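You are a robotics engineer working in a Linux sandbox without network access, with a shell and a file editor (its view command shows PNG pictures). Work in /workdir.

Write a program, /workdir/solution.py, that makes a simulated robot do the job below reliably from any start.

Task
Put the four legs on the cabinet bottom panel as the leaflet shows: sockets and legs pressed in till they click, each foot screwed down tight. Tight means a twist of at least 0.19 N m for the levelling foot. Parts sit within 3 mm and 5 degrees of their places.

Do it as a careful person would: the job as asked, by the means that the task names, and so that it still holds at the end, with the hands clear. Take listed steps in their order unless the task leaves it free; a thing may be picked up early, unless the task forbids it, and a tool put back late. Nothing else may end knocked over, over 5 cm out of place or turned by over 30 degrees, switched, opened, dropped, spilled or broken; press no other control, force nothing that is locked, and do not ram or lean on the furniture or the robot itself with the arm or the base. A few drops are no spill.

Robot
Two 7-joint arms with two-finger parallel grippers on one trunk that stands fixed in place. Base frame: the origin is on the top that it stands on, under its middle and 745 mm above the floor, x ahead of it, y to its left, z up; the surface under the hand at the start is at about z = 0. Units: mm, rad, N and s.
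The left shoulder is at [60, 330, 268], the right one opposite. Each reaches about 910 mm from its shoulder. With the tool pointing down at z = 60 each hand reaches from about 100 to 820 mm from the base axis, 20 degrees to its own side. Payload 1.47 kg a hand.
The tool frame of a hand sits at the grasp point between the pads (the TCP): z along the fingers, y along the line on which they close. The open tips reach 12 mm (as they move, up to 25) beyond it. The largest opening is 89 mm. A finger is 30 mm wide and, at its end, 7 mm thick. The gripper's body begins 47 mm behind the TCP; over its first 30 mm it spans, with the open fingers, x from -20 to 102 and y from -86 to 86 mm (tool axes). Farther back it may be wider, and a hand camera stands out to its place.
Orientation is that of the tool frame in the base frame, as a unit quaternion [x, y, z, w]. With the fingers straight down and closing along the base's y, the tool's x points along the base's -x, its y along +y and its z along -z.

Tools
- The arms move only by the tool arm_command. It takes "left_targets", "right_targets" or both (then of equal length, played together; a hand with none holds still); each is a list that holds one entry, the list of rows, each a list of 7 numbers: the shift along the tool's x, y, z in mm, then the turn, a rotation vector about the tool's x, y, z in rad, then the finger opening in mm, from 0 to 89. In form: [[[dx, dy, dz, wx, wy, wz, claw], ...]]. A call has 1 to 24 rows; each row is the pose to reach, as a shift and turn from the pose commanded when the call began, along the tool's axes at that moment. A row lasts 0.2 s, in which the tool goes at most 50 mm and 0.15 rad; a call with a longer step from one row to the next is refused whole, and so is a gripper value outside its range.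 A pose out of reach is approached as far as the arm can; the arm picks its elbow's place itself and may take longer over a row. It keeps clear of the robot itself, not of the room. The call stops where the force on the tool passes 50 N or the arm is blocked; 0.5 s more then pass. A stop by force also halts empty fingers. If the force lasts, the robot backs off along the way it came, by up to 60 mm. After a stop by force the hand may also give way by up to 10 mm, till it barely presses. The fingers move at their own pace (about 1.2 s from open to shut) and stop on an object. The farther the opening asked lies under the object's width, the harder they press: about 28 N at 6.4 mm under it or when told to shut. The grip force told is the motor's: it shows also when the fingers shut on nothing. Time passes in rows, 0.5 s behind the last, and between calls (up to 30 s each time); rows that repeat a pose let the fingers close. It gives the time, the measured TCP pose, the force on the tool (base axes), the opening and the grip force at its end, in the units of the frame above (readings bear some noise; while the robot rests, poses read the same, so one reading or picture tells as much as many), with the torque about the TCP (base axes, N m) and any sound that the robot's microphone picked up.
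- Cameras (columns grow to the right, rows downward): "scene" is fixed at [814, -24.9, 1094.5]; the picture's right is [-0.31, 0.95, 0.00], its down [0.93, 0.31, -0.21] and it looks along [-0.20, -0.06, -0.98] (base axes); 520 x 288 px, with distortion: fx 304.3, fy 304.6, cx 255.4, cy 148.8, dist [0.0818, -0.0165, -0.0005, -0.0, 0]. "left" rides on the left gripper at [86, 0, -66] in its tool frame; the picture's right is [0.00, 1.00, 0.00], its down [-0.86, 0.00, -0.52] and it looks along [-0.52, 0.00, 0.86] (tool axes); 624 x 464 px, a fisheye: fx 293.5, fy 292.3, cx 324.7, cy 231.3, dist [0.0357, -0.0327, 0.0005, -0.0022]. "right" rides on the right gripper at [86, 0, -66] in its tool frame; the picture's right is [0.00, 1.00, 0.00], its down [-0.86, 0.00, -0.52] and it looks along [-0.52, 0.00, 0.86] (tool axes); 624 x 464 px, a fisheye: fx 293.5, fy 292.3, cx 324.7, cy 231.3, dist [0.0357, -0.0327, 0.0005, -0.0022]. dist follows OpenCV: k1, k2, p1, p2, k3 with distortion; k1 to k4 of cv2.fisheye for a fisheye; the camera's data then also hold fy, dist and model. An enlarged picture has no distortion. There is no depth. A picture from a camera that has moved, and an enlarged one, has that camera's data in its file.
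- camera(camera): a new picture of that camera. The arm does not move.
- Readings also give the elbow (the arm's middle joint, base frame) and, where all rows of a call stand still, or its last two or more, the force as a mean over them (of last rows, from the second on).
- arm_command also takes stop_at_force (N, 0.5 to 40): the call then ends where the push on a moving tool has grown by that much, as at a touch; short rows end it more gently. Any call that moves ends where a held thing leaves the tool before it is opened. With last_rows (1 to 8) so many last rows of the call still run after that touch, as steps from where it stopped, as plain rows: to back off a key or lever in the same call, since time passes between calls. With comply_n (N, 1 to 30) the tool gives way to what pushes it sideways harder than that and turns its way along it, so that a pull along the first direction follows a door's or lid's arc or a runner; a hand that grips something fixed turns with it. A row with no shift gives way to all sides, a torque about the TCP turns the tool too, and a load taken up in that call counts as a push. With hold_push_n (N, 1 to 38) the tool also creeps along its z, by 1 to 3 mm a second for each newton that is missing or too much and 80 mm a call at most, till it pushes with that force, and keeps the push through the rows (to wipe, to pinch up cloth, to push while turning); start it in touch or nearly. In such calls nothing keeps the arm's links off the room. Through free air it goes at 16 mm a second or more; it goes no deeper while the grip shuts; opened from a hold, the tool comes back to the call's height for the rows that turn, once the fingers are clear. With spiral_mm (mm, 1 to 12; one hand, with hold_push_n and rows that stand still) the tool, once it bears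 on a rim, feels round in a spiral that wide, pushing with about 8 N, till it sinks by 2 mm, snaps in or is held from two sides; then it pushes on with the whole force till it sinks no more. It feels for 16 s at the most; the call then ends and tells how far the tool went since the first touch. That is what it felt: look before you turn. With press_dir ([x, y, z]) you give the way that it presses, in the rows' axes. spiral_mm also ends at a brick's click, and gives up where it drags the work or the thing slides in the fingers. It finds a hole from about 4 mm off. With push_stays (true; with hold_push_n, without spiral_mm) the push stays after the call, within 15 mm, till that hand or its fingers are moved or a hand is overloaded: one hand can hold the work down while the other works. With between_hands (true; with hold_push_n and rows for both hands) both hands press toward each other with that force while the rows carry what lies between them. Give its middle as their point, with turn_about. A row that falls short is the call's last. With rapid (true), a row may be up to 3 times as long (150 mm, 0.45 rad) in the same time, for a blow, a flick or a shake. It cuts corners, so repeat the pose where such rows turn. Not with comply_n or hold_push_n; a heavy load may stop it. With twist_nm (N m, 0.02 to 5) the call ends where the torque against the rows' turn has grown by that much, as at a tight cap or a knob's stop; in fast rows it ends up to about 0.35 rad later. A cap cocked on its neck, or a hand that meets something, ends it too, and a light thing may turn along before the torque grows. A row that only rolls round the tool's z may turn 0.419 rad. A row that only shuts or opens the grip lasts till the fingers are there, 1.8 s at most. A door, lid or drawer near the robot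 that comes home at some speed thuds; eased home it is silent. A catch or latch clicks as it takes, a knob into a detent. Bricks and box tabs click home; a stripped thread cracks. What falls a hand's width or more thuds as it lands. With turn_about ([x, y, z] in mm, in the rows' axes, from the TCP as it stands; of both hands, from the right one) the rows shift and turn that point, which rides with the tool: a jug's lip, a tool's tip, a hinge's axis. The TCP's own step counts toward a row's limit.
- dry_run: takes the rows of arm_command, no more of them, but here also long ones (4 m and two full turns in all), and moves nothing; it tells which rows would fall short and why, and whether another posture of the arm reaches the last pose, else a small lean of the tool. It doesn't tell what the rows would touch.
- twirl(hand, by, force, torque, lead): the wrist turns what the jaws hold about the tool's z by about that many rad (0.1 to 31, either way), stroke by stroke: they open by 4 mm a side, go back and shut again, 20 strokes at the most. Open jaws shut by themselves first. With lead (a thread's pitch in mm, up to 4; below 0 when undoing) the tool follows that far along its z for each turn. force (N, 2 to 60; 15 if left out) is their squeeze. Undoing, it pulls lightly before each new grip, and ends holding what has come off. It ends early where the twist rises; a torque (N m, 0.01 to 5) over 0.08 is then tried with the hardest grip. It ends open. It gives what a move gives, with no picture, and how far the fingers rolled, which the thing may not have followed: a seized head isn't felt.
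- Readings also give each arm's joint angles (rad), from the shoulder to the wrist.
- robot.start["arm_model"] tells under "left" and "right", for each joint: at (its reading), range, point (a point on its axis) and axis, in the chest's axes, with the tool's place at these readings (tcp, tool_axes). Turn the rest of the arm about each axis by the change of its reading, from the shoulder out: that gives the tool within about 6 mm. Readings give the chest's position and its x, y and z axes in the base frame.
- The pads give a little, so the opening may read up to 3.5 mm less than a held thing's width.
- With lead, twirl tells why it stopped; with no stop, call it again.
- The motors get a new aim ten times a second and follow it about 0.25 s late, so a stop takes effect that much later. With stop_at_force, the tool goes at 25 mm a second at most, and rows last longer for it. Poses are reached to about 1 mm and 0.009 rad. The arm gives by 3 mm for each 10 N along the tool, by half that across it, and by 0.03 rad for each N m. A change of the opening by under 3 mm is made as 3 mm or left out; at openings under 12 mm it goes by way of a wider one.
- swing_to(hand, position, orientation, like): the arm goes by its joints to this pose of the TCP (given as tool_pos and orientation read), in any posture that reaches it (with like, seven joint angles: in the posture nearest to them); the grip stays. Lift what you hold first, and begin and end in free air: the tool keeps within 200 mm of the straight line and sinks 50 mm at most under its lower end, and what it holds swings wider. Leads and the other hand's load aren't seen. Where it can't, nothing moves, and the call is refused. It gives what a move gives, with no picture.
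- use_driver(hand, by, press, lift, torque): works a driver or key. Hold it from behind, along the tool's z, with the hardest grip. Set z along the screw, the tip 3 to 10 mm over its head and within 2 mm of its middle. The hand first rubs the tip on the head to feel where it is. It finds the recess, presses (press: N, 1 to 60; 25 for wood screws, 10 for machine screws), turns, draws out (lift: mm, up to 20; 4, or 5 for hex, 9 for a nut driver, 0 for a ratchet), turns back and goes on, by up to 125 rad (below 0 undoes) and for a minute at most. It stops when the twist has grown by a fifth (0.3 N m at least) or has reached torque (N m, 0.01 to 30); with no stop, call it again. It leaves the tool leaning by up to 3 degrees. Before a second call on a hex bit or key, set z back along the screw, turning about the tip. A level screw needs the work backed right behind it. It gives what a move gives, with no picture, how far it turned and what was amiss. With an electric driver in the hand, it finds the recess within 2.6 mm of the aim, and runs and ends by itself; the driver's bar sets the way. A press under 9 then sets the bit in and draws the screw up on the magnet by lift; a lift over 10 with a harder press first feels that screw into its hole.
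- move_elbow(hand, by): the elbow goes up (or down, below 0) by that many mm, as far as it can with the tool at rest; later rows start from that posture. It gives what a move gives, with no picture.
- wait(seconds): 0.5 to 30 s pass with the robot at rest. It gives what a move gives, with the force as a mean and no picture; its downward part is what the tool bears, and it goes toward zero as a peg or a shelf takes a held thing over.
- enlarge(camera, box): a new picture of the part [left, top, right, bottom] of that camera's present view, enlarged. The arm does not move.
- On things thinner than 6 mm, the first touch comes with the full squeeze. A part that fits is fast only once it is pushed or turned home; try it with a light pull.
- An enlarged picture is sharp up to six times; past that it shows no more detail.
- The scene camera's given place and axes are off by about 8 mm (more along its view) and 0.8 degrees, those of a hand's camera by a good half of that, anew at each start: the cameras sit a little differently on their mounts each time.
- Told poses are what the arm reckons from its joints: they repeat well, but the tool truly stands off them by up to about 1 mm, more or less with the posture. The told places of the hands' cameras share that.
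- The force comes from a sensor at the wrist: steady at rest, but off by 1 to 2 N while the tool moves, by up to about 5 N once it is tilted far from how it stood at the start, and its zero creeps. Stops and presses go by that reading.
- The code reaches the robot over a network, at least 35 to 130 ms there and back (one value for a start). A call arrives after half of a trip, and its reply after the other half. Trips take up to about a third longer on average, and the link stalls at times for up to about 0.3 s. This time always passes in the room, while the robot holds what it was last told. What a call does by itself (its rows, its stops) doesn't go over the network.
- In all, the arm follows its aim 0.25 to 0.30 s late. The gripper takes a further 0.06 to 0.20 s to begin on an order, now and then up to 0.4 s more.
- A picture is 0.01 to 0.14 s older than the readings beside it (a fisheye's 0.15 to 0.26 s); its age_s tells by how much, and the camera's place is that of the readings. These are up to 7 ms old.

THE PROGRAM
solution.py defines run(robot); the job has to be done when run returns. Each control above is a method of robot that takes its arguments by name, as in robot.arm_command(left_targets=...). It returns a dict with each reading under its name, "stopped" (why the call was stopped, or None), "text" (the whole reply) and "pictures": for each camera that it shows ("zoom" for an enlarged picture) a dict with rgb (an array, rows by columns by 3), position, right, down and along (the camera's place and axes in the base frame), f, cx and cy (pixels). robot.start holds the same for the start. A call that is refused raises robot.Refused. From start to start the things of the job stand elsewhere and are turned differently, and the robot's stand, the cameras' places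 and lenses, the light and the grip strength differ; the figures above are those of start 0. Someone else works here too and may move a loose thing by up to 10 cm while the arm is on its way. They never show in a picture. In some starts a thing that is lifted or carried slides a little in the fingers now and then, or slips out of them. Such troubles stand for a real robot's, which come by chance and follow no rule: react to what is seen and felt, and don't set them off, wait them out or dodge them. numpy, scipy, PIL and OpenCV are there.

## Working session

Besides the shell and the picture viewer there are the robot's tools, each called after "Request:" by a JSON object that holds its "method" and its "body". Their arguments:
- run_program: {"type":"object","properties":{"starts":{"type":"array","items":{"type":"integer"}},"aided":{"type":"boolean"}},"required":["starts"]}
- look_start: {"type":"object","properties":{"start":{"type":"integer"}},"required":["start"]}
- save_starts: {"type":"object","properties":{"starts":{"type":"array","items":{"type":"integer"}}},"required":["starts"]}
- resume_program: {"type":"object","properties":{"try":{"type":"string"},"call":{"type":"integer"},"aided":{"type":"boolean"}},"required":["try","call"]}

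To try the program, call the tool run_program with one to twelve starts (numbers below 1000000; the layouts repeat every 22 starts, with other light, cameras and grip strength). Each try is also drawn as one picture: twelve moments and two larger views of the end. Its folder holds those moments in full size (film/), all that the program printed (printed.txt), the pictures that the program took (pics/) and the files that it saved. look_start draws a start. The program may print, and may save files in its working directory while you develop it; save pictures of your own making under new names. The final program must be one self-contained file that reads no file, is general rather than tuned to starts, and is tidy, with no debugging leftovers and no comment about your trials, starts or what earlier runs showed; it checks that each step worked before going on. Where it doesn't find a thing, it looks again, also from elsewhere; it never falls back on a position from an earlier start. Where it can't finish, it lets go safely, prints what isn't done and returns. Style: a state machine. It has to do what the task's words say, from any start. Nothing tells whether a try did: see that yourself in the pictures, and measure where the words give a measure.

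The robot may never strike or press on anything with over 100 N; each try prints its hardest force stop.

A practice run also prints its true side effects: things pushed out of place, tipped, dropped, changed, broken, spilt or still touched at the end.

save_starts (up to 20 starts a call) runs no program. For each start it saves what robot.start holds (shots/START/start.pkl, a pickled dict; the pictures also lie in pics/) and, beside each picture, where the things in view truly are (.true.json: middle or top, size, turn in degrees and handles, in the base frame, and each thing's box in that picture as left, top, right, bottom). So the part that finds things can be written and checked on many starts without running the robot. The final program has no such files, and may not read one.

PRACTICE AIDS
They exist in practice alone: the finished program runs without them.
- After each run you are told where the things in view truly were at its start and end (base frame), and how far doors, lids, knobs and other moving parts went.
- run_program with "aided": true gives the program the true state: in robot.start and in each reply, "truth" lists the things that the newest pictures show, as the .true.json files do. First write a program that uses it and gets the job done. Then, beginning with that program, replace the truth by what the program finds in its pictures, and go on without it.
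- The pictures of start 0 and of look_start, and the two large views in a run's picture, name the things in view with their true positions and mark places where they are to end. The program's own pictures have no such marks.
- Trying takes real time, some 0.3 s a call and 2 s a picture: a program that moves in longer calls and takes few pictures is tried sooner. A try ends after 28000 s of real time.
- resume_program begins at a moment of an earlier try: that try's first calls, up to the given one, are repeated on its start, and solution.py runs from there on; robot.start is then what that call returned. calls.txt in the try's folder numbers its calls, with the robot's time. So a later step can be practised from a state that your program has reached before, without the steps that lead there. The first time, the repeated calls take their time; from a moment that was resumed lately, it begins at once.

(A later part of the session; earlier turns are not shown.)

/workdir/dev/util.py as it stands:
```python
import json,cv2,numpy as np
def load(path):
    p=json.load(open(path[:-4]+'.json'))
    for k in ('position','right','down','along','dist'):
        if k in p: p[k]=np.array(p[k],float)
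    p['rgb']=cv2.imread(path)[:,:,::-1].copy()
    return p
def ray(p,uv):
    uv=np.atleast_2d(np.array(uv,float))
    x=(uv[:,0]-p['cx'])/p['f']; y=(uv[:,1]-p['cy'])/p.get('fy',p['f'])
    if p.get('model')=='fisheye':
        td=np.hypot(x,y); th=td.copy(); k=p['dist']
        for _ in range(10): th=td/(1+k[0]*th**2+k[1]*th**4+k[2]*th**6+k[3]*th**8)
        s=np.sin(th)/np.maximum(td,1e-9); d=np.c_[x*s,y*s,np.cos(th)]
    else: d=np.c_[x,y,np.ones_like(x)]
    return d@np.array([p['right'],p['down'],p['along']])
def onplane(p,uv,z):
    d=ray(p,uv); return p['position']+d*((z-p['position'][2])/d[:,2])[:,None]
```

```bash
cd /workdir; cat src/30_vision.py
```

```text
# ---------------------------------------------------------------- seeing

CAMERA_IN_TOOL = np.array([86.0, 0.0, -66.0])
CAMERA_AXES_IN_TOOL = np.array([[0.0, 1.0, 0.0], [-0.8562, 0.0, -0.5167], [-0.5167, 0.0, 0.8562]])


class View:
    """A picture of a hand camera. mount is that camera's shift and turn off its told place."""

    def __init__(self, picture, mount, gap):
        u, _, vt = np.linalg.svd(np.array([picture["right"], picture["down"], picture["along"]], float))
        self.told_axes, self.told_origin = u @ vt, np.array(picture["position"], float)
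        self.focal = np.array([picture["f"], picture["fy"]])
        self.centre = np.array([picture["cx"], picture["cy"]])
        self.dist = np.array(picture["dist"], float)
        self.gap = gap
        self.set_mount(mount)
        self.rgb = np.asarray(picture["rgb"], np.float32)
        soft = cv2.GaussianBlur(self.rgb, (0, 0), 0.7)
        soft /= np.percentile(soft, 90)
        self.channels = {"light": soft.mean(2), "wood": soft[..., 0] - soft[..., 2],
                         "glow": cv2.GaussianBlur(soft.mean(2), (0, 0), 1.5) + 0.12}

    def set_mount(self, mount):
        self.origin = self.told_origin + mount[:3] @ self.told_axes
        self.axes = Rotation.from_rotvec(mount[3:]).as_matrix().T @ self.told_axes

    def project(self, points):
        ahead = (points - self.origin) @ self.axes.T
        off_axis = np.hypot(ahead[..., 0], ahead[..., 1]) + 1e-9
        angle = np.arctan2(off_axis, ahead[..., 2])
        bent = angle * np.polyval([*self.dist[::-1], 1.0], angle ** 2)
        return self.centre + self.focal * ahead[..., :2] * (bent / off_axis)[..., None]

    def in_tool(self, point):
        """A point in the tool's frame, reckoned from the camera alone, which repeats best."""
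        return CAMERA_IN_TOOL + (point - self.told_origin) @ self.told_axes.T @ CAMERA_AXES_IN_TOOL

    def shows(self, points):
        """Which points lie in the picture, and neither behind a finger nor behind the gripper's body."""
        pixels = self.project(points)
        inside = (np.linalg.norm(pixels - self.centre, axis=-1) < 300) & (pixels[..., 1] > 4) & (pixels[..., 1] < 410)
        eye = self.in_tool(self.origin)
        sight = self.in_tool(points) - eye + 1e-9
        for side in (1, -1):
            box = np.array([[-17, side * (self.gap / 2 - 0.5), -47], [17, side * (self.gap / 2 + 30), 26]])
            cuts = np.sort([(box[0] - eye) / sight, (box[1] - eye) / sight], 0)
            inside &= cuts[0].max(-1) > np.minimum(cuts[1].min(-1), 1.0)
        return inside

    def sample(self, channel, pixels, order=1):
        return ndimage.map_coordinates(self.channels[channel], [pixels[..., 1], pixels[..., 0]],
                                       order=order, mode="nearest")

    def outline(self, shape, pose):
        """The shape's edges in view: their rows, places in the base frame and normals in the picture."""
        axes = axes_of(pose)
        rows = shape.edges(axes.T @ (self.origin - pose[:3]))
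        points = pose[:3] + rows[:, :3] @ axes.T
        shown = self.shows(points)
        rows, points = rows[shown], points[shown]
        pixels = self.project(points)
        along = self.project(points + 0.1 * rows[:, 6:9] @ axes.T) - pixels
        across = self.project(points + 0.1 * rows[:, 3:6] @ axes.T) - pixels
        normals = along[:, ::-1] * [1, -1] / (np.linalg.norm(along, axis=1)[:, None] + 1e-12)
        normals *= np.where(np.sum(normals * across, 1) < 0, -1, 1)[:, None]
        return rows, points, normals, shown.mean()


FAINT_EDGE = 0.012   # the least change a pixel that counts as an edge


@dataclass
class Match:
    pose: np.ndarray
    share: float   # of the outline that lies on edges of the picture


def search(view, shape, pose, span, step=1.0, rises=(0.0,)):
    """The shift of a pose, within span and by one of the rises, at which the outline shows most clearly."""
    rows, points, normals, _ = view.outline(shape, pose)
    if len(rows) < 12:
        return pose
    steps = np.arange(-span, span + 0.1, step)
    shifts = np.array([[dx, dy, dz] for dx in steps for dy in steps for dz in rises])
    pixels = view.project(points + shifts[:, None])
    slope = view.sample(shape.channel, pixels + normals) - view.sample(shape.channel, pixels - normals)
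    slope = np.where(rows[:, 9] == EITHER, np.abs(slope), slope * rows[:, 9]) / view.sample("glow", pixels)
    score = (slope / (np.abs(slope) + 0.1)) @ rows[:, 11]
    return pose + np.r_[shifts[score.argmax()], 0, 0, 0]


def nearest_edges(view, channel, pixels, normals, change, reach):
    """How far along each normal the picture's nearest clear edge lies, and how strong it is."""
    offsets = np.arange(-reach - 1.0, reach + 1.01, 0.25)
    profile = view.sample(channel, pixels[:, None] + normals[:, None] * offsets[:, None], order=3)
    slope = np.gradient(profile, 0.25, axis=1) / view.sample("glow", pixels)[:, None]
    slope = np.where(change[:, None] == EITHER, np.abs(slope), slope * change[:, None])
    left, middle, right = slope[:, :-2], slope[:, 1:-1], slope[:, 2:]
    peaks = np.where((middle >= left) & (middle > right) & (middle > 0), middle, 0.0)
    best = (np.sqrt(peaks) * np.exp(-0.5 * (offsets[1:-1] / (0.7 * reach)) ** 2)).argmax(1)
    pick = np.arange(len(best)), best
    bend = np.minimum(left[pick] - 2 * middle[pick] + right[pick], -1e-9)
    return offsets[1:-1][best] + np.clip(0.125 * (left[pick] - right[pick]) / bend, -0.2, 0.2), peaks[pick]


class Trace:
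    """The picture's edges that lie nearest to a shape's outline."""

    def __init__(self, view, shape, pose, reach):
        rows, points, self.normals, in_view = view.outline(shape, pose)
        self.view, self.points, self.weights = view, rows[:, :3], rows[:, 11]
        self.usable = len(rows) >= 12 and in_view > 0.3
        if self.usable:
            pixels = view.project(points)
            offsets, self.strength = nearest_edges(view, shape.channel, pixels, self.normals, rows[:, 9], reach)
            self.found = pixels + self.normals * offsets[:, None]
            self.trust = self.weights * np.clip(self.strength / (3 * FAINT_EDGE) - 0.2, 0, 1)

    def misses(self, pose):
        pixels = self.view.project(pose[:3] + self.points @ axes_of(pose).T)
        return np.sum((pixels - self.found) * self.normals, 1)

    def share(self, pose):
        on_edge = (np.abs(self.misses(pose)) < 0.8) & (self.strength > FAINT_EDGE)
        return float(on_edge @ self.weights / self.weights.sum())


def fit(view, shape, pose, free=(X, Y), reaches=(2.5, 1.5, 1.5)):
    """Moves the free parts of a pose till the shape's outline lies on the picture's edges."""
    units = np.diag([1, 1, 1, 0.02, 0.02, 0.02])[list(free)]
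    for reach in reaches:
        trace = Trace(view, shape, pose, reach)
        if not trace.usable:
            return Match(pose, 0.0)
        slopes = np.array([trace.misses(pose + 0.01 * unit) - trace.misses(pose) for unit in units]) / 0.01
        for _ in range(6):
            misses = trace.misses(pose)
            weighted = slopes * trace.trust / (1 + (misses / (0.3 * reach)) ** 2)
            pose = pose - np.linalg.solve(weighted @ slopes.T + 0.05 * np.eye(len(units)), weighted @ misses) @ units
    return Match(pose, trace.share(pose))


def locate(view, shape, pose, span, free=(X, Y), rises=(0.0,)):
    return fit(view, shape, search(view, shape, pose, span, rises=rises), free)


def refit_held(view, shape, pose, free):
    """Where a held thing is now: it may have slid along the pads, or tipped between them."""
    free, reaches = (*free, Z), (3, 2, 1.5, 1.5)
    best = fit(view, shape, pose, (*free, PITCH), reaches)
    if best.share < 0.62:
        for pitch in np.radians([0, -5, 5, -10, 10, -16, 16, -22, 22]):
            tipped = pose + pitch * np.eye(6)[PITCH]
            start = search(view, shape, tipped, 8, 2.0, np.arange(-12.0, 5.0, 2.0))
            best = max(best, fit(view, shape, start, (*free, PITCH), reaches), key=lambda match: match.share)
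    if abs(best.pose[PITCH] - pose[PITCH]) < 0.02:
        return fit(view, shape, np.r_[best.pose[:PITCH], pose[PITCH:]], free)
    return best


TABLE_X, TABLE_Y, MAP_STEP = (170.0, 830.0), (-800.0, 700.0), 3.0


def fit_board(view, shape, rough):
    near = search(view, shape, rough, 21, 1.5, (-12, -8, -4, 0, 4, 8, 12))
    return fit(view, shape, near, (X, Y, Z, YAW), (6, 4, 2.5, 2))


def find_boards(view, shape, half, top):
    """The places, best first, where a rectangular board stands out from the table."""
    xs, ys = np.arange(*TABLE_X, MAP_STEP), np.arange(*TABLE_Y, MAP_STEP)
    ground = np.stack([*np.meshgrid(xs, ys, indexing="ij"), np.full((len(xs), len(ys)), top)], -1)
    shown = view.shows(ground).astype(np.float32)
    plan = view.sample(shape.channel, view.project(ground)).astype(np.float32) * shown
    reach = np.ceil((np.hypot(*half) + 20) / MAP_STEP)
    grid = np.stack(np.meshgrid(*[np.arange(-reach, reach + 1) * MAP_STEP] * 2, indexing="ij"), -1)
    best, best_yaw = np.full(plan.shape, -np.inf), np.zeros(plan.shape)
    for yaw in np.radians(np.arange(-45, 46, 3)):
        beyond = (np.abs(grid @ turn(UP, yaw)[:2, :2]) - half).max(-1)
        means = []
        for band in ((beyond > -15) & (beyond < 0), (beyond > 0) & (beyond < 15)):
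            kernel = (band / band.sum()).astype(np.float32)
            cover = cv2.filter2D(shown, -1, kernel, borderType=cv2.BORDER_CONSTANT)
            means.append(cv2.filter2D(plan, -1, kernel, borderType=cv2.BORDER_CONSTANT) / (cover + 1e-3))
        score = np.where(cover > 0.6, (means[0] - means[1]) * np.sqrt(np.abs(cover)), -np.inf)
        best_yaw[score > best] = yaw
        best = np.maximum(best, score)
    matches = []
    for _ in range(3):
        i, j = np.unravel_index(best.argmax(), best.shape)
        if best[i, j] < 0.03:
            break
        matches.append(fit_board(view, shape, pose_at(xs[i], ys[j], top, best_yaw[i, j])))
        best[np.hypot(ground[..., 0] - xs[i], ground[..., 1] - ys[j]) < 120] = -np.inf
    return sorted(matches, key=lambda match: -match.share)


def calibrate(views, rough):
    """The camera's mount and the panel's pose that explain the bare panel in all views, or None."""
    traces = []
    for view in views:
        match = fit(view, BARE_PANEL, fit_board(view, BARE_PANEL, rough).pose, range(6))
        if match.share > 0.75:
            traces.append(Trace(view, BARE_PANEL, match.pose, 1.5))
    if len(traces) < 4:
        return None
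    usual = np.array([4, 4, 6, 0.008, 0.008, 0.008])

    def misses(guess):
        panel = pose_at(*guess[6:8], PANEL_TOP, guess[8])
        for trace in traces:
            trace.view.set_mount(guess[:6])
        return np.concatenate([guess[:6] / usual] + [trace.misses(panel) * np.sqrt(trace.trust) for trace in traces])

    result = least_squares(misses, np.r_[np.zeros(6), rough[[X, Y, YAW]]], x_scale=np.r_[usual, 4, 4, 0.01],
                           loss="soft_l1", f_scale=0.3)
    if np.percentile(np.abs(misses(result.x)), 75) > 0.8:
        return None
    return result.x[:6], pose_at(*result.x[6:8], PANEL_TOP, result.x[8])
```

```bash
cd /workdir; cat src/40_arm.py
```

```text
# ---------------------------------------------------------------- moving

MOST_ROWS = 22
FINGER_REACH = 24.0   # of half open fingers beyond the TCP


class Setback(Exception):
    """A step didn't go as it should."""


def facing(yaw=0.0):
    """The tool's axes with the fingers down and the camera on the side away from the robot."""
    return turn(UP, np.pi + yaw) @ TOOL_DOWN


class Arm:
    """One arm with its gripper and camera. It keeps its own idea of where the boards lie."""

    def __init__(self, robot, name):
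        self.robot, self.name = robot, name
        self.side = 1 if name == "left" else -1
        self.mount = np.zeros(6)
        self.panel = self.holder = None
        self.claw = 89.0
        self.last_sound = None
        self.pressed = False
        self.note(robot.start)

    def note(self, reply):
        self.position = np.array(reply[f"{self.name}_tool_pos"], float)
        self.axes = Rotation.from_quat(reply[f"{self.name}_orientation"]).as_matrix()
        self.force = np.array(reply[f"{self.name}_force"], float)
        self.twist = reply[f"{self.name}_wrist_torque"][Z]
        self.gap = reply[f"{self.name}_finger_gap"]
        self.wrist = -self.side * reply[f"{self.name}_joint angles"][6]
        for sound in re.findall("snap|pop", str(reply.get("heard"))):
            self.last_sound = sound

    @property
    def clicked(self):
        return self.last_sound == "snap"

    @property
    def popped(self):
        return self.last_sound == "pop"

    def look(self):
        return View(self.robot.camera(camera=self.name)["pictures"][self.name], self.mount, self.gap)

    def play(self, steps, **options):
        """Runs rows of shifts and turns, and tells whether a touch that was asked for ended them."""
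        rows = [[*map(float, step), float(self.claw)] for step in steps]
        try:
            reply = self.robot.arm_command(**{f"{self.name}_targets": [rows]}, **options)
        except self.robot.Refused as refusal:
            raise Setback(refusal) from refusal
        self.note(reply)
        stopped = reply["stopped"]
        if stopped and not re.search("as was asked|it sank", stopped):
            raise Setback(stopped)
        return bool(stopped)

    def stand(self, rows=2, **options):
        return self.play(np.zeros((rows, 6)), **options)

    def set_claw(self, opening):
        self.claw = opening
        self.stand()

    def push(self, force, rows=7, **options):
        self.pressed = not self.stand(rows, hold_push_n=force, **options)

    def turn_to(self, axes):
        return Rotation.from_matrix(self.axes.T @ axes).as_rotvec()

    def move(self, position, axes=None, step=40.0, rest=1, **options):
        shift = self.axes.T @ (position - self.position)
        twist = np.zeros(3) if axes is None else self.turn_to(axes)
        twist[np.abs(twist) < 0.0055] = 0.0
        count = int(np.clip(np.ceil(max(np.linalg.norm(shift) / step, np.linalg.norm(twist) / 0.12)), 1, MOST_ROWS))
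        shares = np.minimum(np.arange(1, count + rest + 1) / count, 1.0)
        return self.play(np.outer(shares, np.r_[shift, twist]), **options)

    def nudge(self, shift):
        """Makes a small shift along the tool's axes by a detour, as the arm ignores steps under 1 mm."""
        aim = np.r_[shift, 0.0, 0.0, 0.0]
        detour = aim + [0.0, -np.copysign(3.0, shift[Y]), 0.0, 0.0, 0.0, 0.0]
        self.play([detour, detour, aim, aim])

    def go(self, position, axes=None, within=3.0, step=40.0):
        """Moves in a straight line and corrects till the tool is there."""
        position = np.array(position[:3], float)
        axes = self.axes if axes is None else axes
        for _ in range(5):
            miss = np.abs(position - self.position)
            turned = np.abs(self.turn_to(axes)).max() < 0.006 + 0.005 * within
            if turned and miss[:2].max() <= within and miss[Z] <= within + 0.5:
                return
            if turned and miss.max() < 1.5:
                self.nudge(self.axes.T @ (position - self.position))
            else:
                self.move(position, axes, step)
        if np.linalg.norm(position - self.position) > within + 2:
            raise Setback(f"the {self.name} hand doesn't reach {position.round()}")

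    def at_height(self, z):
        return np.array([self.position[X], self.position[Y], z])

    def rise(self, z, step=40.0):
        """Goes straight up. A hard push leaves the commanded pose deep down, so one long row follows it."""
        if self.pressed:
            self.pressed = False
            self.move(self.position + 45 * UP, step=48, rest=0)
        if self.position[Z] < z - 3:
            self.move(self.at_height(z), step=step, rest=0)

    def travel(self, spot, z, axes, over):
        """Goes to height z above a spot, and crosses over at no less than the height over."""
        if apart(self.position, spot) > 15:
            self.rise(over)
            self.go([spot[X], spot[Y], max(z, over)], axes, within=12.0)
        self.go([spot[X], spot[Y], z], axes)

    def lower(self, z, force, step=4.0):
        """Goes straight down to z, and tells whether it touched something on the way."""
        return self.move(self.at_height(z), step=step, rest=0, stop_at_force=force)

    def roll(self, angle, step=0.4, **options):
        count = int(np.ceil(abs(angle) / step))
        self.play(np.outer(np.arange(1, count + 1) / count, [0, 0, 0, 0, 0, angle]), **options)

    def wind(self, wrist):
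        """Rolls the tool about its own axis till the wrist joint stands at this angle."""
        if abs(wrist - self.wrist) > 0.05:
            self.roll(wrist - self.wrist)

    def face(self, yaw=0.0):
        """Rolls the tool to a yaw, the way round that keeps the wrist joint off its limits."""
        wanted = self.axes.T @ facing(yaw)[:, 0]
        self.wind(wrap(self.wrist + np.arctan2(wanted[Y], wanted[X])))
```

```bash
cd /workdir; cat src/50_job.py
```

```text
# ---------------------------------------------------------------- the job

@dataclass(frozen=True, eq=False)
class Kind:
    name: str
    shape: Shape
    length: float
    width: float        # between the fingers
    slot_x: float       # where its two slots lie along a holder
    stored_top: float   # the height of its top in a holder
    fitted_top: float   # and on the panel
    grip_rise: float    # of the TCP over its top
    seat: Shape         # what takes it
    seat_top: float
    aim_z: float        # of the TCP, so that the camera sees the seat past it
    free: tuple = (X, Y)   # what a picture tells of its pose


SOCKETS = Kind("socket", SOCKET, 39.0, 42.8, 95.0, 50.0, 46.0, 3.0, HOLE_PAIR, PANEL_TOP, 130.0, (X, Y, YAW))
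LEGS = Kind("leg", LEG, 105.0, 34.7, -95.0, 111.0, 131.0, -11.0, SOCKET, 46.0, 240.0)
FEET = Kind("foot", FOOT, 42.5, 55.3, 0.0, 48.5, 150.25, 0.5, LEG, 131.0, 215.0)

OPEN = 76.0
LOOKOUT_Z, CLEAR_Z = 300.0, 200.0
HOLDER_Y = 350.0                   # from the panel's middle
THREAD, THREAD_PITCH = 9.0, 3.0
TIGHT = 0.3                        # N m
SWEEP = 2.35                       # of the wrist joint either way


@dataclass
class Task:
    kind: Kind
    arm: Arm
    end: int   # of the panel: 1 is the far one, -1 the near one
    fast: bool = False   # it clicked, or it is tight
    done: bool = False

    def __str__(self):
        return f"the {'far' if self.end > 0 else 'near'} {self.arm.name} {self.kind.name}"

    def spot(self, z):
        return spot_on(self.arm.panel, self.end * CORNER_X, self.arm.side * CORNER_Y, z)


@dataclass
class Hold:
    """Where a part's top lies in the tool's frame, and its axes there."""
    offset: np.ndarray
    axes: np.ndarray

    @classmethod
    def of(cls, arm, pose):
        return cls(arm.axes.T @ (pose[:3] - arm.position), arm.axes.T @ axes_of(pose))

    def pose(self, arm):
        angles = Rotation.from_matrix(arm.axes @ self.axes).as_euler("ZYX")
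        return np.r_[arm.position + arm.axes @ self.offset, angles]

    def tool_for(self, pose):
        axes = axes_of(pose) @ self.axes.T
        return pose[:3] - axes @ self.offset, axes


class State(Enum):
    CALIBRATE = auto()
    PLAN = auto()
    FIND = auto()
    GRIP = auto()
    AIM = auto()
    PRESS_SOCKET = auto()
    PRESS_LEG = auto()
    SET_FOOT = auto()
    SCREW = auto()
    TIGHTEN = auto()
    VERIFY = auto()
    RECOVER = auto()
    GIVE_UP = auto()
    PARK = auto()
    END = auto()


FITTING = {SOCKETS: State.PRESS_SOCKET, LEGS: State.PRESS_LEG, FEET: State.SET_FOOT}


class Job:
    """The state machine. Each state is the method of that name, and returns the next state."""

    def __init__(self, robot):
        self.robot = robot
        self.arms = [Arm(robot, name) for name in ("left", "right")]
        self.tasks = [Task(kind, arm, end) for kind in (SOCKETS, LEGS, FEET) for arm in self.arms for end in (1, -1)]
        self.task = self.tasks[0]
        self.part = self.seat = self.hold = None
        self.knob_centred = self.knob_axis = self.knob_down = None
        self.visits = Counter()

    @property
    def arm(self):
        return self.task.arm

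    @property
    def kind(self):
        return self.task.kind

    def run(self):
        state = State.CALIBRATE
        while state is not State.END:
            self.visits[str(self.task), state] += 1
            if self.visits[str(self.task), state] > 8 and state is not State.PARK:
                state = State.GIVE_UP
            try:
                state = getattr(self, state.name.lower())()
            except Setback as setback:
                print(f"At {self.task}: {setback}")
                state = State.END if state in (State.PARK, State.GIVE_UP) else State.RECOVER

    # -------- finding the boards

    def seek(self, arm, shape, half, top, ys):
        for y in ys:
            arm.travel([485.0, y], LOOKOUT_Z, facing(), LOOKOUT_Z)
            for match in find_boards(arm.look(), shape, half, top):
                if match.share > 0.68 and abs(match.pose[Y] - y) < 200:
                    return match.pose
        raise Setback("a board isn't to be seen")

    def seek_panel(self, arm):
        y = -75.0 if arm.panel is None else arm.panel[Y]
        arm.panel = self.seek(arm, PANEL, PANEL_HALF, PANEL_TOP, y + arm.side * np.array([60.0, 150.0, -40.0]))

    def seek_holder(self, arm):
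        ys = arm.panel[Y] + arm.side * (HOLDER_Y + np.array([0.0, 90.0, -90.0]))
        arm.holder = self.seek(arm, HOLDER, HOLDER_HALF, HOLDER_TOP, ys)

    def stand_by(self, arm):
        y = -75.0 if arm.panel is None else arm.panel[Y]
        arm.travel([485.0, y + arm.side * HOLDER_Y], LOOKOUT_Z, facing(), LOOKOUT_Z)

    def calibrate(self):
        for arm in self.arms:
            arm.face()
            self.stand_by(arm)
        for arm in self.arms:
            if arm.mount.any():
                continue
            self.seek_panel(arm)
            views = []
            for z in (200.0, 130.0):
                arm.travel(spot_on(arm.panel, 0.0, arm.side * (300 - z), z), z, facing(), CLEAR_Z)
                views.append(arm.look())
            arm.travel(spot_on(arm.panel, 0.0, arm.side * CORNER_Y, 0.0), 260.0, facing(), 260.0)
            for wrist in SWEEP * np.array([-1, -1 / 3, 1 / 3, 1]):
                arm.wind(wrist)
                arm.stand()
                views.append(arm.look())
            arm.face()
            result = calibrate(views, arm.panel)
            if result is None:
                return State.CALIBRATE
            arm.mount, arm.panel = result
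            self.stand_by(arm)
        return State.PLAN

    def plan(self):
        waiting = [task for task in self.tasks if not task.done]
        if not waiting:
            return State.PARK
        if waiting[0].arm is not self.arm:
            self.stand_by(self.arm)
        self.task = waiting[0]
        return State.FIND

    # -------- fetching a part

    def find(self):
        arm, kind = self.arm, self.kind
        arm.claw = OPEN
        if arm.holder is None:
            self.seek_holder(arm)
        for slot_y in np.array([-1, 1]) * arm.side * self.task.end * SLOT_Y:
            guess = spot_on(arm.holder, kind.slot_x, slot_y, kind.stored_top)
            arm.travel(guess, kind.stored_top + 75, facing(guess[YAW]), CLEAR_Z)
            match = locate(arm.look(), kind.shape, guess, 7, kind.free)
            if match.share > 0.55:
                self.part = match.pose
                return State.GRIP
        arm.holder = None
        return State.FIND

    def grip(self):
        arm, kind, part = self.arm, self.kind, self.part
        arm.claw = OPEN
        arm.go(part[:3] + (FINGER_REACH + 10) * UP, facing(part[YAW]), within=1.0)
        if arm.lower(part[Z] + kind.grip_rise, 6):
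            raise Setback("the fingers met something")
        arm.go(part[:3] + kind.grip_rise * UP, within=0.7)
        match = locate(arm.look(), kind.shape, part, 5)
        if match.share < 0.35 or apart(match.pose, part) > 3:
            raise Setback("it has gone")
        arm.set_claw(0.0)
        if not self.holding:
            raise Setback("the grip failed")
        self.hold = Hold.of(arm, part)
        if apart(part, self.task.spot(0.0)) < 10:
            return FITTING[kind]
        arm.rise(arm.position[Z] + 30, step=10)
        return State.AIM

    def aim(self):
        arm, kind = self.arm, self.kind
        guess = self.task.spot(kind.seat_top)
        arm.travel(guess, kind.aim_z, facing(guess[YAW]), max(kind.aim_z, 170.0))
        view = arm.look()
        held = refit_held(view, kind.shape, self.hold.pose(arm), kind.free)
        if held.share > 0.5:
            self.hold = Hold.of(arm, held.pose)
        match = locate(view, kind.seat, guess, 7, kind.free)
        if match.share < (0.7 if kind is SOCKETS else 0.45):
            self.seek_panel(arm)
            return State.AIM
        self.seat = match.pose
        arm.panel[:2] += (match.pose - guess)[:2]
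        above = self.seat + np.r_[(kind.length + 7) * UP, 0, 0, 0]
        arm.go(*self.hold.tool_for(above), within=0.5)
        return FITTING[kind]

    # -------- fitting it

    @property
    def holding(self):
        return self.arm.claw < self.kind.width and abs(self.arm.gap - self.kind.width) < 3

    def over_home(self):
        """How far the held part's top stands above where it is to end."""
        return self.hold.pose(self.arm)[Z] - self.kind.fitted_top

    def let_go(self):
        self.arm.set_claw(self.kind.width + 20)
        self.hold = None

    def enter(self, rim):
        """Lowers the held part into its seat, and feels round for it if it stays on the rim."""
        arm = self.arm
        arm.last_sound = None
        if not arm.lower(arm.position[Z] - self.over_home() - 2, 4, step=2):
            raise Setback("nothing takes it")
        if self.over_home() > rim:
            arm.push(8, rows=5, comply_n=1.5)
        if self.over_home() > rim:
            arm.push(22, spiral_mm=3)
        if self.over_home() > rim:
            raise Setback("it doesn't go in")

    def press_socket(self):
        self.enter(rim=9.0)
        for force in (16, 28, 37):
            if not self.arm.clicked:
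                self.arm.push(force, comply_n=1.5)
        self.task.fast = self.arm.clicked
        self.let_go()
        return State.VERIFY

    def press_leg(self):
        self.enter(rim=10.0)
        if not self.arm.clicked:
            self.arm.push(23, rows=10)
        if not self.arm.clicked:
            self.arm.push(32, comply_n=1.5)
        self.task.fast = self.arm.clicked
        self.let_go()
        return State.VERIFY

    def set_foot(self):
        arm = self.arm
        if arm.lower(arm.position[Z] - self.over_home() + THREAD + 3, 2.5, step=1.5):
            raise Setback("its stud doesn't go in")
        view = arm.look()
        if locate(view, LEG, self.seat, 2).share < 0.35:
            raise Setback("the leg isn't under it")
        self.knob_centred = view.in_tool(fit(view, FOOT, self.hold.pose(arm), (X, Y, Z)).pose[:3])[Y]
        self.knob_axis = self.seat[:2] - self.hold.offset[Y] * arm.axes[:2, Y]
        self.knob_down = None
        self.let_go()
        arm.rise(self.kind.fitted_top + THREAD + FINGER_REACH + 8)
        return State.SCREW

    def touch_knob(self, height):
        """Sets the finger tips on the knob from above, and tells the TCP's height there."""
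        arm = self.arm
        arm.go([*self.knob_axis, height + 4.5], within=0.8)
        if not arm.lower(height - 3, 2, step=1):
            raise Setback("the knob isn't there")
        return arm.position[Z]

    def screw(self):
        """Runs the foot down with the finger tips on its top: a grip from the sides could lever the leg out."""
        arm = self.arm
        height = self.knob_down or self.kind.fitted_top + THREAD + FINGER_REACH
        arm.claw = 38.0
        for _ in range(12):
            arm.wind(-SWEEP)
            height = self.touch_knob(height)
            self.knob_down = self.knob_down or height - THREAD
            needed = (height - self.knob_down) / THREAD_PITCH * 2 * np.pi / 0.85 + 0.3
            arm.roll(np.clip(needed, 0.8, 2 * SWEEP), hold_push_n=3.2)
            height = arm.position[Z]
            arm.rise(height + 7, step=4)
            if needed < 2 * SWEEP:
                return State.TIGHTEN
        raise Setback("it doesn't go down")

    def straddle_knob(self):
        """Brings the open fingers down beside the knob, both equally far from it."""
        arm = self.arm
        knob = pose_at(*self.seat[:2], self.kind.fitted_top)
        arm.claw = 68.0
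        arm.face(self.seat[YAW])
        arm.go([*self.knob_axis, knob[Z] + FINGER_REACH + 6], facing(self.seat[YAW]), within=1.0)
        if arm.lower(knob[Z] - 1, 3):
            raise Setback("the fingers met something")
        arm.stand()
        for _ in range(10):
            view = arm.look()
            match = locate(view, FOOT, knob, 3, (X, Y, Z))
            if match.share < 0.5:
                raise Setback("the knob isn't there")
            miss = arm.axes.T @ (match.pose[:3] - arm.position)
            miss[Y:] = view.in_tool(match.pose[:3])[Y] - self.knob_centred, 0.0
            if abs(miss[Y]) < 0.2 and abs(miss[X]) < 1.5:
                return
            arm.nudge(miss * [0.6, 0.8, 0.0])

    def tighten(self):
        arm = self.arm
        self.straddle_knob()
        slack, unseated = arm.twist, arm.popped
        for opening in (60.0, 57.0, 54.0):
            arm.set_claw(opening)
        if unseated:
            arm.push(23, comply_n=1.5)
        for _ in range(16):
            if arm.popped or arm.twist - slack > TIGHT:
                break
            arm.roll(0.05)
        self.task.fast = arm.twist - slack > TIGHT
        slipped = arm.popped
        self.let_go()
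        arm.rise(self.kind.fitted_top + FINGER_REACH + 8, step=25)
        if slipped or arm.popped:
            return State.TIGHTEN
        return State.VERIFY if self.task.fast else State.SCREW

    def verify(self):
        arm, kind = self.arm, self.kind
        arm.rise(kind.fitted_top + 60, step=25)
        arm.face(self.seat[YAW])
        arm.travel(self.seat, kind.fitted_top + 75, facing(self.seat[YAW]), 0.0)
        home = pose_at(*self.seat[:2], kind.fitted_top, self.seat[YAW])
        match = locate(arm.look(), kind.shape, home, 4, (*kind.free, Z), rises=(0.0, 4.0, 8.0))
        if match.share < 0.5:
            raise Setback("it isn't in its place")
        if self.task.fast and not arm.popped and np.linalg.norm(match.pose[:3] - home[:3]) < 4:
            self.task.done = True
            return State.PLAN
        self.part = match.pose
        return State.SCREW if kind is FEET else State.GRIP

    # -------- when things go wrong, and the end

    def recover(self):
        arm = self.arm
        if self.hold is not None and self.holding:
            arm.rise(self.kind.aim_z, step=20)
            return State.AIM
        lost = self.hold is not None
        self.hold = None
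        arm.set_claw(OPEN)
        arm.rise(CLEAR_Z, step=20)
        return State.GIVE_UP if lost or self.kind is FEET and self.knob_axis is not None and apart(self.knob_axis, self.task.spot(0)) < 10 else State.FIND

    def give_up(self):
        print("Not done:", ", ".join(str(task) for task in self.tasks if not task.done))
        self.arm.look()
        self.arm.set_claw(OPEN)
        self.arm.rise(LOOKOUT_Z)
        self.arm.face()
        self.arm.look()
        return State.PARK

    def park(self):
        for arm in self.arms:
            self.stand_by(arm)
        return State.END


def run(robot):
    Job(robot).run()
```

```bash
cd /workdir; cat dev/build.sh dev/dbg.py dev/lg.sh dev/vt.py; ls runs | tail -20
```

```text
#!/bin/bash
cd /workdir
if [ "$1" = final ]; then cat src/*.py > solution.py; else cat src/*.py dev/dbg.py $1 > solution.py; fi
python3 -c "import ast;ast.parse(open('solution.py').read())" && python3 -m pyflakes solution.py 2>/dev/null | head


# ================= development logging (not part of the final program)
import pickle as _pickle
np.set_printoptions(precision=2, suppress=True, linewidth=250)
_D = dict(state='', task='', views=[], calls=0, truth={})
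_LOG = open('log.txt', 'w')
def _log(*a):
    print(*a, file=_LOG, flush=True)
def _tell(truth):
    out = []
    for t in truth or []:
        if 'centre' in t: out.append((t['name'], t['centre'], t.get('yaw'), t.get('tilt')))
    return out
class _Robot:
    def __init__(s, r): s.r = r; s.start = r.start; s.Refused = r.Refused
    def __getattr__(s, n):
        f = getattr(s.r, n)
        def call(**k):
            r = f(**k); _D['calls'] += 1; _D['reply'] = r
            if n == 'arm_command':
                h = 'left' if 'left_targets' in k else 'right'; rows = k[h + '_targets'][0]
                o = {a: b for a, b in k.items() if 'targets' not in a}
                R = Rotation.from_quat(r[h + '_orientation']).as_matrix()
                _log(f"  #{_D['calls']} {r['time_s']} {h[0]} n{len(rows)} {np.array(rows[-1])} {o or ''} -> {r[h+'_tool_pos']} tilt{np.round(R[:2,2]*1000).astype(int)} F{r[h+'_force']} T{r[h+'_wrist_torque']} g{r[h+'_finger_gap']} j7 {r[h+'_joint angles'][6]:.2f} e{np.array(r[h+'_elbow']).astype(int)}",
                     (r['stopped'] or '')[:110], 'HEARD ' + str(r['heard']) if r.get('heard') else '')
            elif r.get('heard'): _log('  HEARD', n, r['heard'])
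            if r.get('heard') and r['heard'] != 'snap': print('heard', r['heard'], _D['state'], _D['task'], '#', _D['calls'])
            return r
        return call
_look = Arm.look
def _lk(self):
    v = _look(self); r = _D['reply']; p = r['pictures'][self.name]
    import cv2 as _c
    n = len(_D['views'])
    job = _D['job']
    meta = dict(n=n, call=_D['calls'], state=_D['state'], task=_D['task'], arm=self.name, mount=self.mount.copy(), gap=self.gap, position=self.position, axes=self.axes,
                pic={k: p[k] for k in p if k != 'rgb'}, truth=_tell(r.get('truth')), hold=None if job.hold is None else (job.hold.offset.copy(), job.hold.axes.copy()),
                part=job.part, seat=job.seat, panel=None if self.panel is None else self.panel.copy(), holder=self.holder)
    _D['views'].append(meta)
    _pickle.dump(_D['views'], open('views.pkl', 'wb'))
    near = [t for t in meta['truth'] if np.hypot(t[1][0] - self.position[0], t[1][1] - self.position[1]) < 45]
    _log(f"  #{_D['calls']} look {n} {self.name}", near or '')
    return v
Arm.look = _lk
_locate = locate
_refit = refit_held
def refit_held(view, shape, pose, free):
    m = _refit(view, shape, pose, free)
    d = m.pose - pose
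    _log('     held moved', d[:3], np.degrees(d[3:]), 'share %.2f' % m.share)
    if np.abs(d[:3]).max() > 2.2 or np.abs(d[3:]).max() > .025 or m.share < .55: print('held moved', _D['task'], '#', _D['calls'], d[:3], np.degrees(d[3:]), round(m.share, 2))
    return m
def locate(view, shape, pose, span, free=(X, Y), rises=(0.0,)):
    m = _locate(view, shape, pose, span, free, rises)
    if _D['state'] == 'tighten': _log('     off centre', round(view.in_tool(m.pose[:3])[Y] - _D['job'].knob_centred, 2))
    name = [k for k, v in globals().items() if v is shape]
    _log('     locate', name[:1], m.pose[:3], np.degrees(m.pose[3:]), 'moved', (m.pose - pose)[:3], 'share %.2f' % m.share)
    return m
_fb = find_boards
def find_boards(*a):
    ms = _fb(*a); _log('     boards', [(m.pose[:4], round(m.share, 2)) for m in ms]); return ms
_cal = calibrate
def calibrate(*a):
    r = _cal(*a); _log('     calibrate', r and (r[0][:3], r[0][3:] * 1000, r[1])); return r
def _wrap_state(name):
    f = getattr(Job, name)
    def g(self):
        _D.update(state=name, task=str(self.task), job=self); _log(name.upper(), self.task)
        try: return f(self)
        except Setback as e:
            _log('SETBACK', e); print('  in', name, '#', _D['calls']); raise
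    setattr(Job, name, g)
for _s in State:
    if _s is not State.END: _wrap_state(_s.name.lower())
_run = run
def run(robot):
    _run(_Robot(robot)); print('calls', _D['calls'], 'looks', len(_D['views']))
#!/bin/bash
# lg.sh run from to
sed -n "/#$2 /,/#$3 /p" /workdir/runs/$1/log.txt | sed -E "s/stopped in row/STOP/; s/ \((left|right) hand\): the force on the tool changed.*//; s/ e\[.*\]//; s/ +/ /g; s/0\. /0 /g; s/'stop_at_force'/saf/; s/'hold_push_n'/push/" | cut -c1-${4:-230}
import sys,glob,json,pickle,time; sys.path.insert(0,'/workdir/dev')
from util import load
exec(''.join(open(f).read() for f in sorted(glob.glob('/workdir/src/[123]*.py'))))
np.set_printoptions(precision=2,suppress=True,linewidth=200)
def truth(f):
    t=json.load(open(f[:-4]+'.true.json'))
    return t if isinstance(t,list) else t.get('things',t)
def draw(view,items,box=None,k=1):
    im=view.rgb.astype(np.uint8)[:,:,::-1].copy()
    im=cv2.resize(im,None,fx=k,fy=k,interpolation=cv2.INTER_CUBIC)
    for shape,pose in items:
        rows,pts,nr,_=view.outline(shape,pose)
        for u in view.project(pts): cv2.circle(im,tuple(np.round(((u+.5)*k-.5)*16).astype(int)),12,(0,0,255),-1,cv2.LINE_AA,4)
    return im
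def crop(view,shape,pose,size=360,gam=.7):
    rows,pts,nr,_=view.outline(shape,pose)
    if len(pts)==0: return np.zeros((size,size,3),np.uint8)
    u=view.project(pts); c=(u.min(0)+u.max(0))/2; w=np.ptp(u,axis=0).max()*.5+10; k=size/2/w
    M=np.array([[k,0,size/2-k*c[0]],[0,k,size/2-k*c[1]]])
    im=cv2.warpAffine((255*(view.rgb/255)**gam).astype(np.uint8)[:,:,::-1],M,(size,size),flags=cv2.INTER_CUBIC)
    for p in u: cv2.circle(im,tuple(np.round((M@[*p,1])*16).astype(int)),14,(0,0,255),-1,cv2.LINE_AA,4)
    return im
def sheet(ims,cols,out='/tmp/m.png'):
    while len(ims)%cols: ims.append(np.zeros_like(ims[0]))
    cv2.imwrite(out,np.vstack([np.hstack(ims[i:i+cols]) for i in range(0,len(ims),cols)]))
import os
def views(run):
    M=pickle.load(open(f'/workdir/runs/{run}/views.pkl','rb'))
    fs=sorted([f for f in glob.glob(f'/workdir/runs/{run}/pics/*.png') if not os.path.basename(f).startswith('000') and 'scene' not in f and 'zoom' not in f],key=lambda f:int(os.path.basename(f).split('_')[0]))
    fs=fs[len(fs)-len(M):] if len(fs)>len(M)+1 else fs
    for m,f in zip(M,fs): m['file']=f; m['run']=run
    return M
def view_of(m):
    p=dict(m['pic']); p['rgb']=cv2.imread(m['file'])[:,:,::-1]
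    return View(p,m['mount'],m['gap'])
032_start24
032_start25
033_start26
033_start27
033_start28
033_start29
033_start30
033_start31
034_start29
035_start27
036_start27
037_start27
038_start27
039_start27
040_start32
040_start33
040_start34
040_start35
040_start36
040_start37
```

```bash
cd /workdir; cat runs/040_start36/printed.txt | tail -30; grep -n "SET_FOOT\|SCREW\|TIGHTEN\|SETBACK" runs/040_start36/log.txt | head -40
```

```text
  in tighten # 297
At the far left foot: stopped in row 1 (left hand): the held thing left the tool; the commanded pose is now the measured one
Not done: the far left foot, the near left foot, the far right foot, the near right foot
calls 305 looks 58
353:SET_FOOT the far left foot
359:SCREW the far left foot
390:TIGHTEN the far left foot
413:SETBACK stopped in row 1 (left hand): the held thing left the tool; the commanded pose is now the measured one
```

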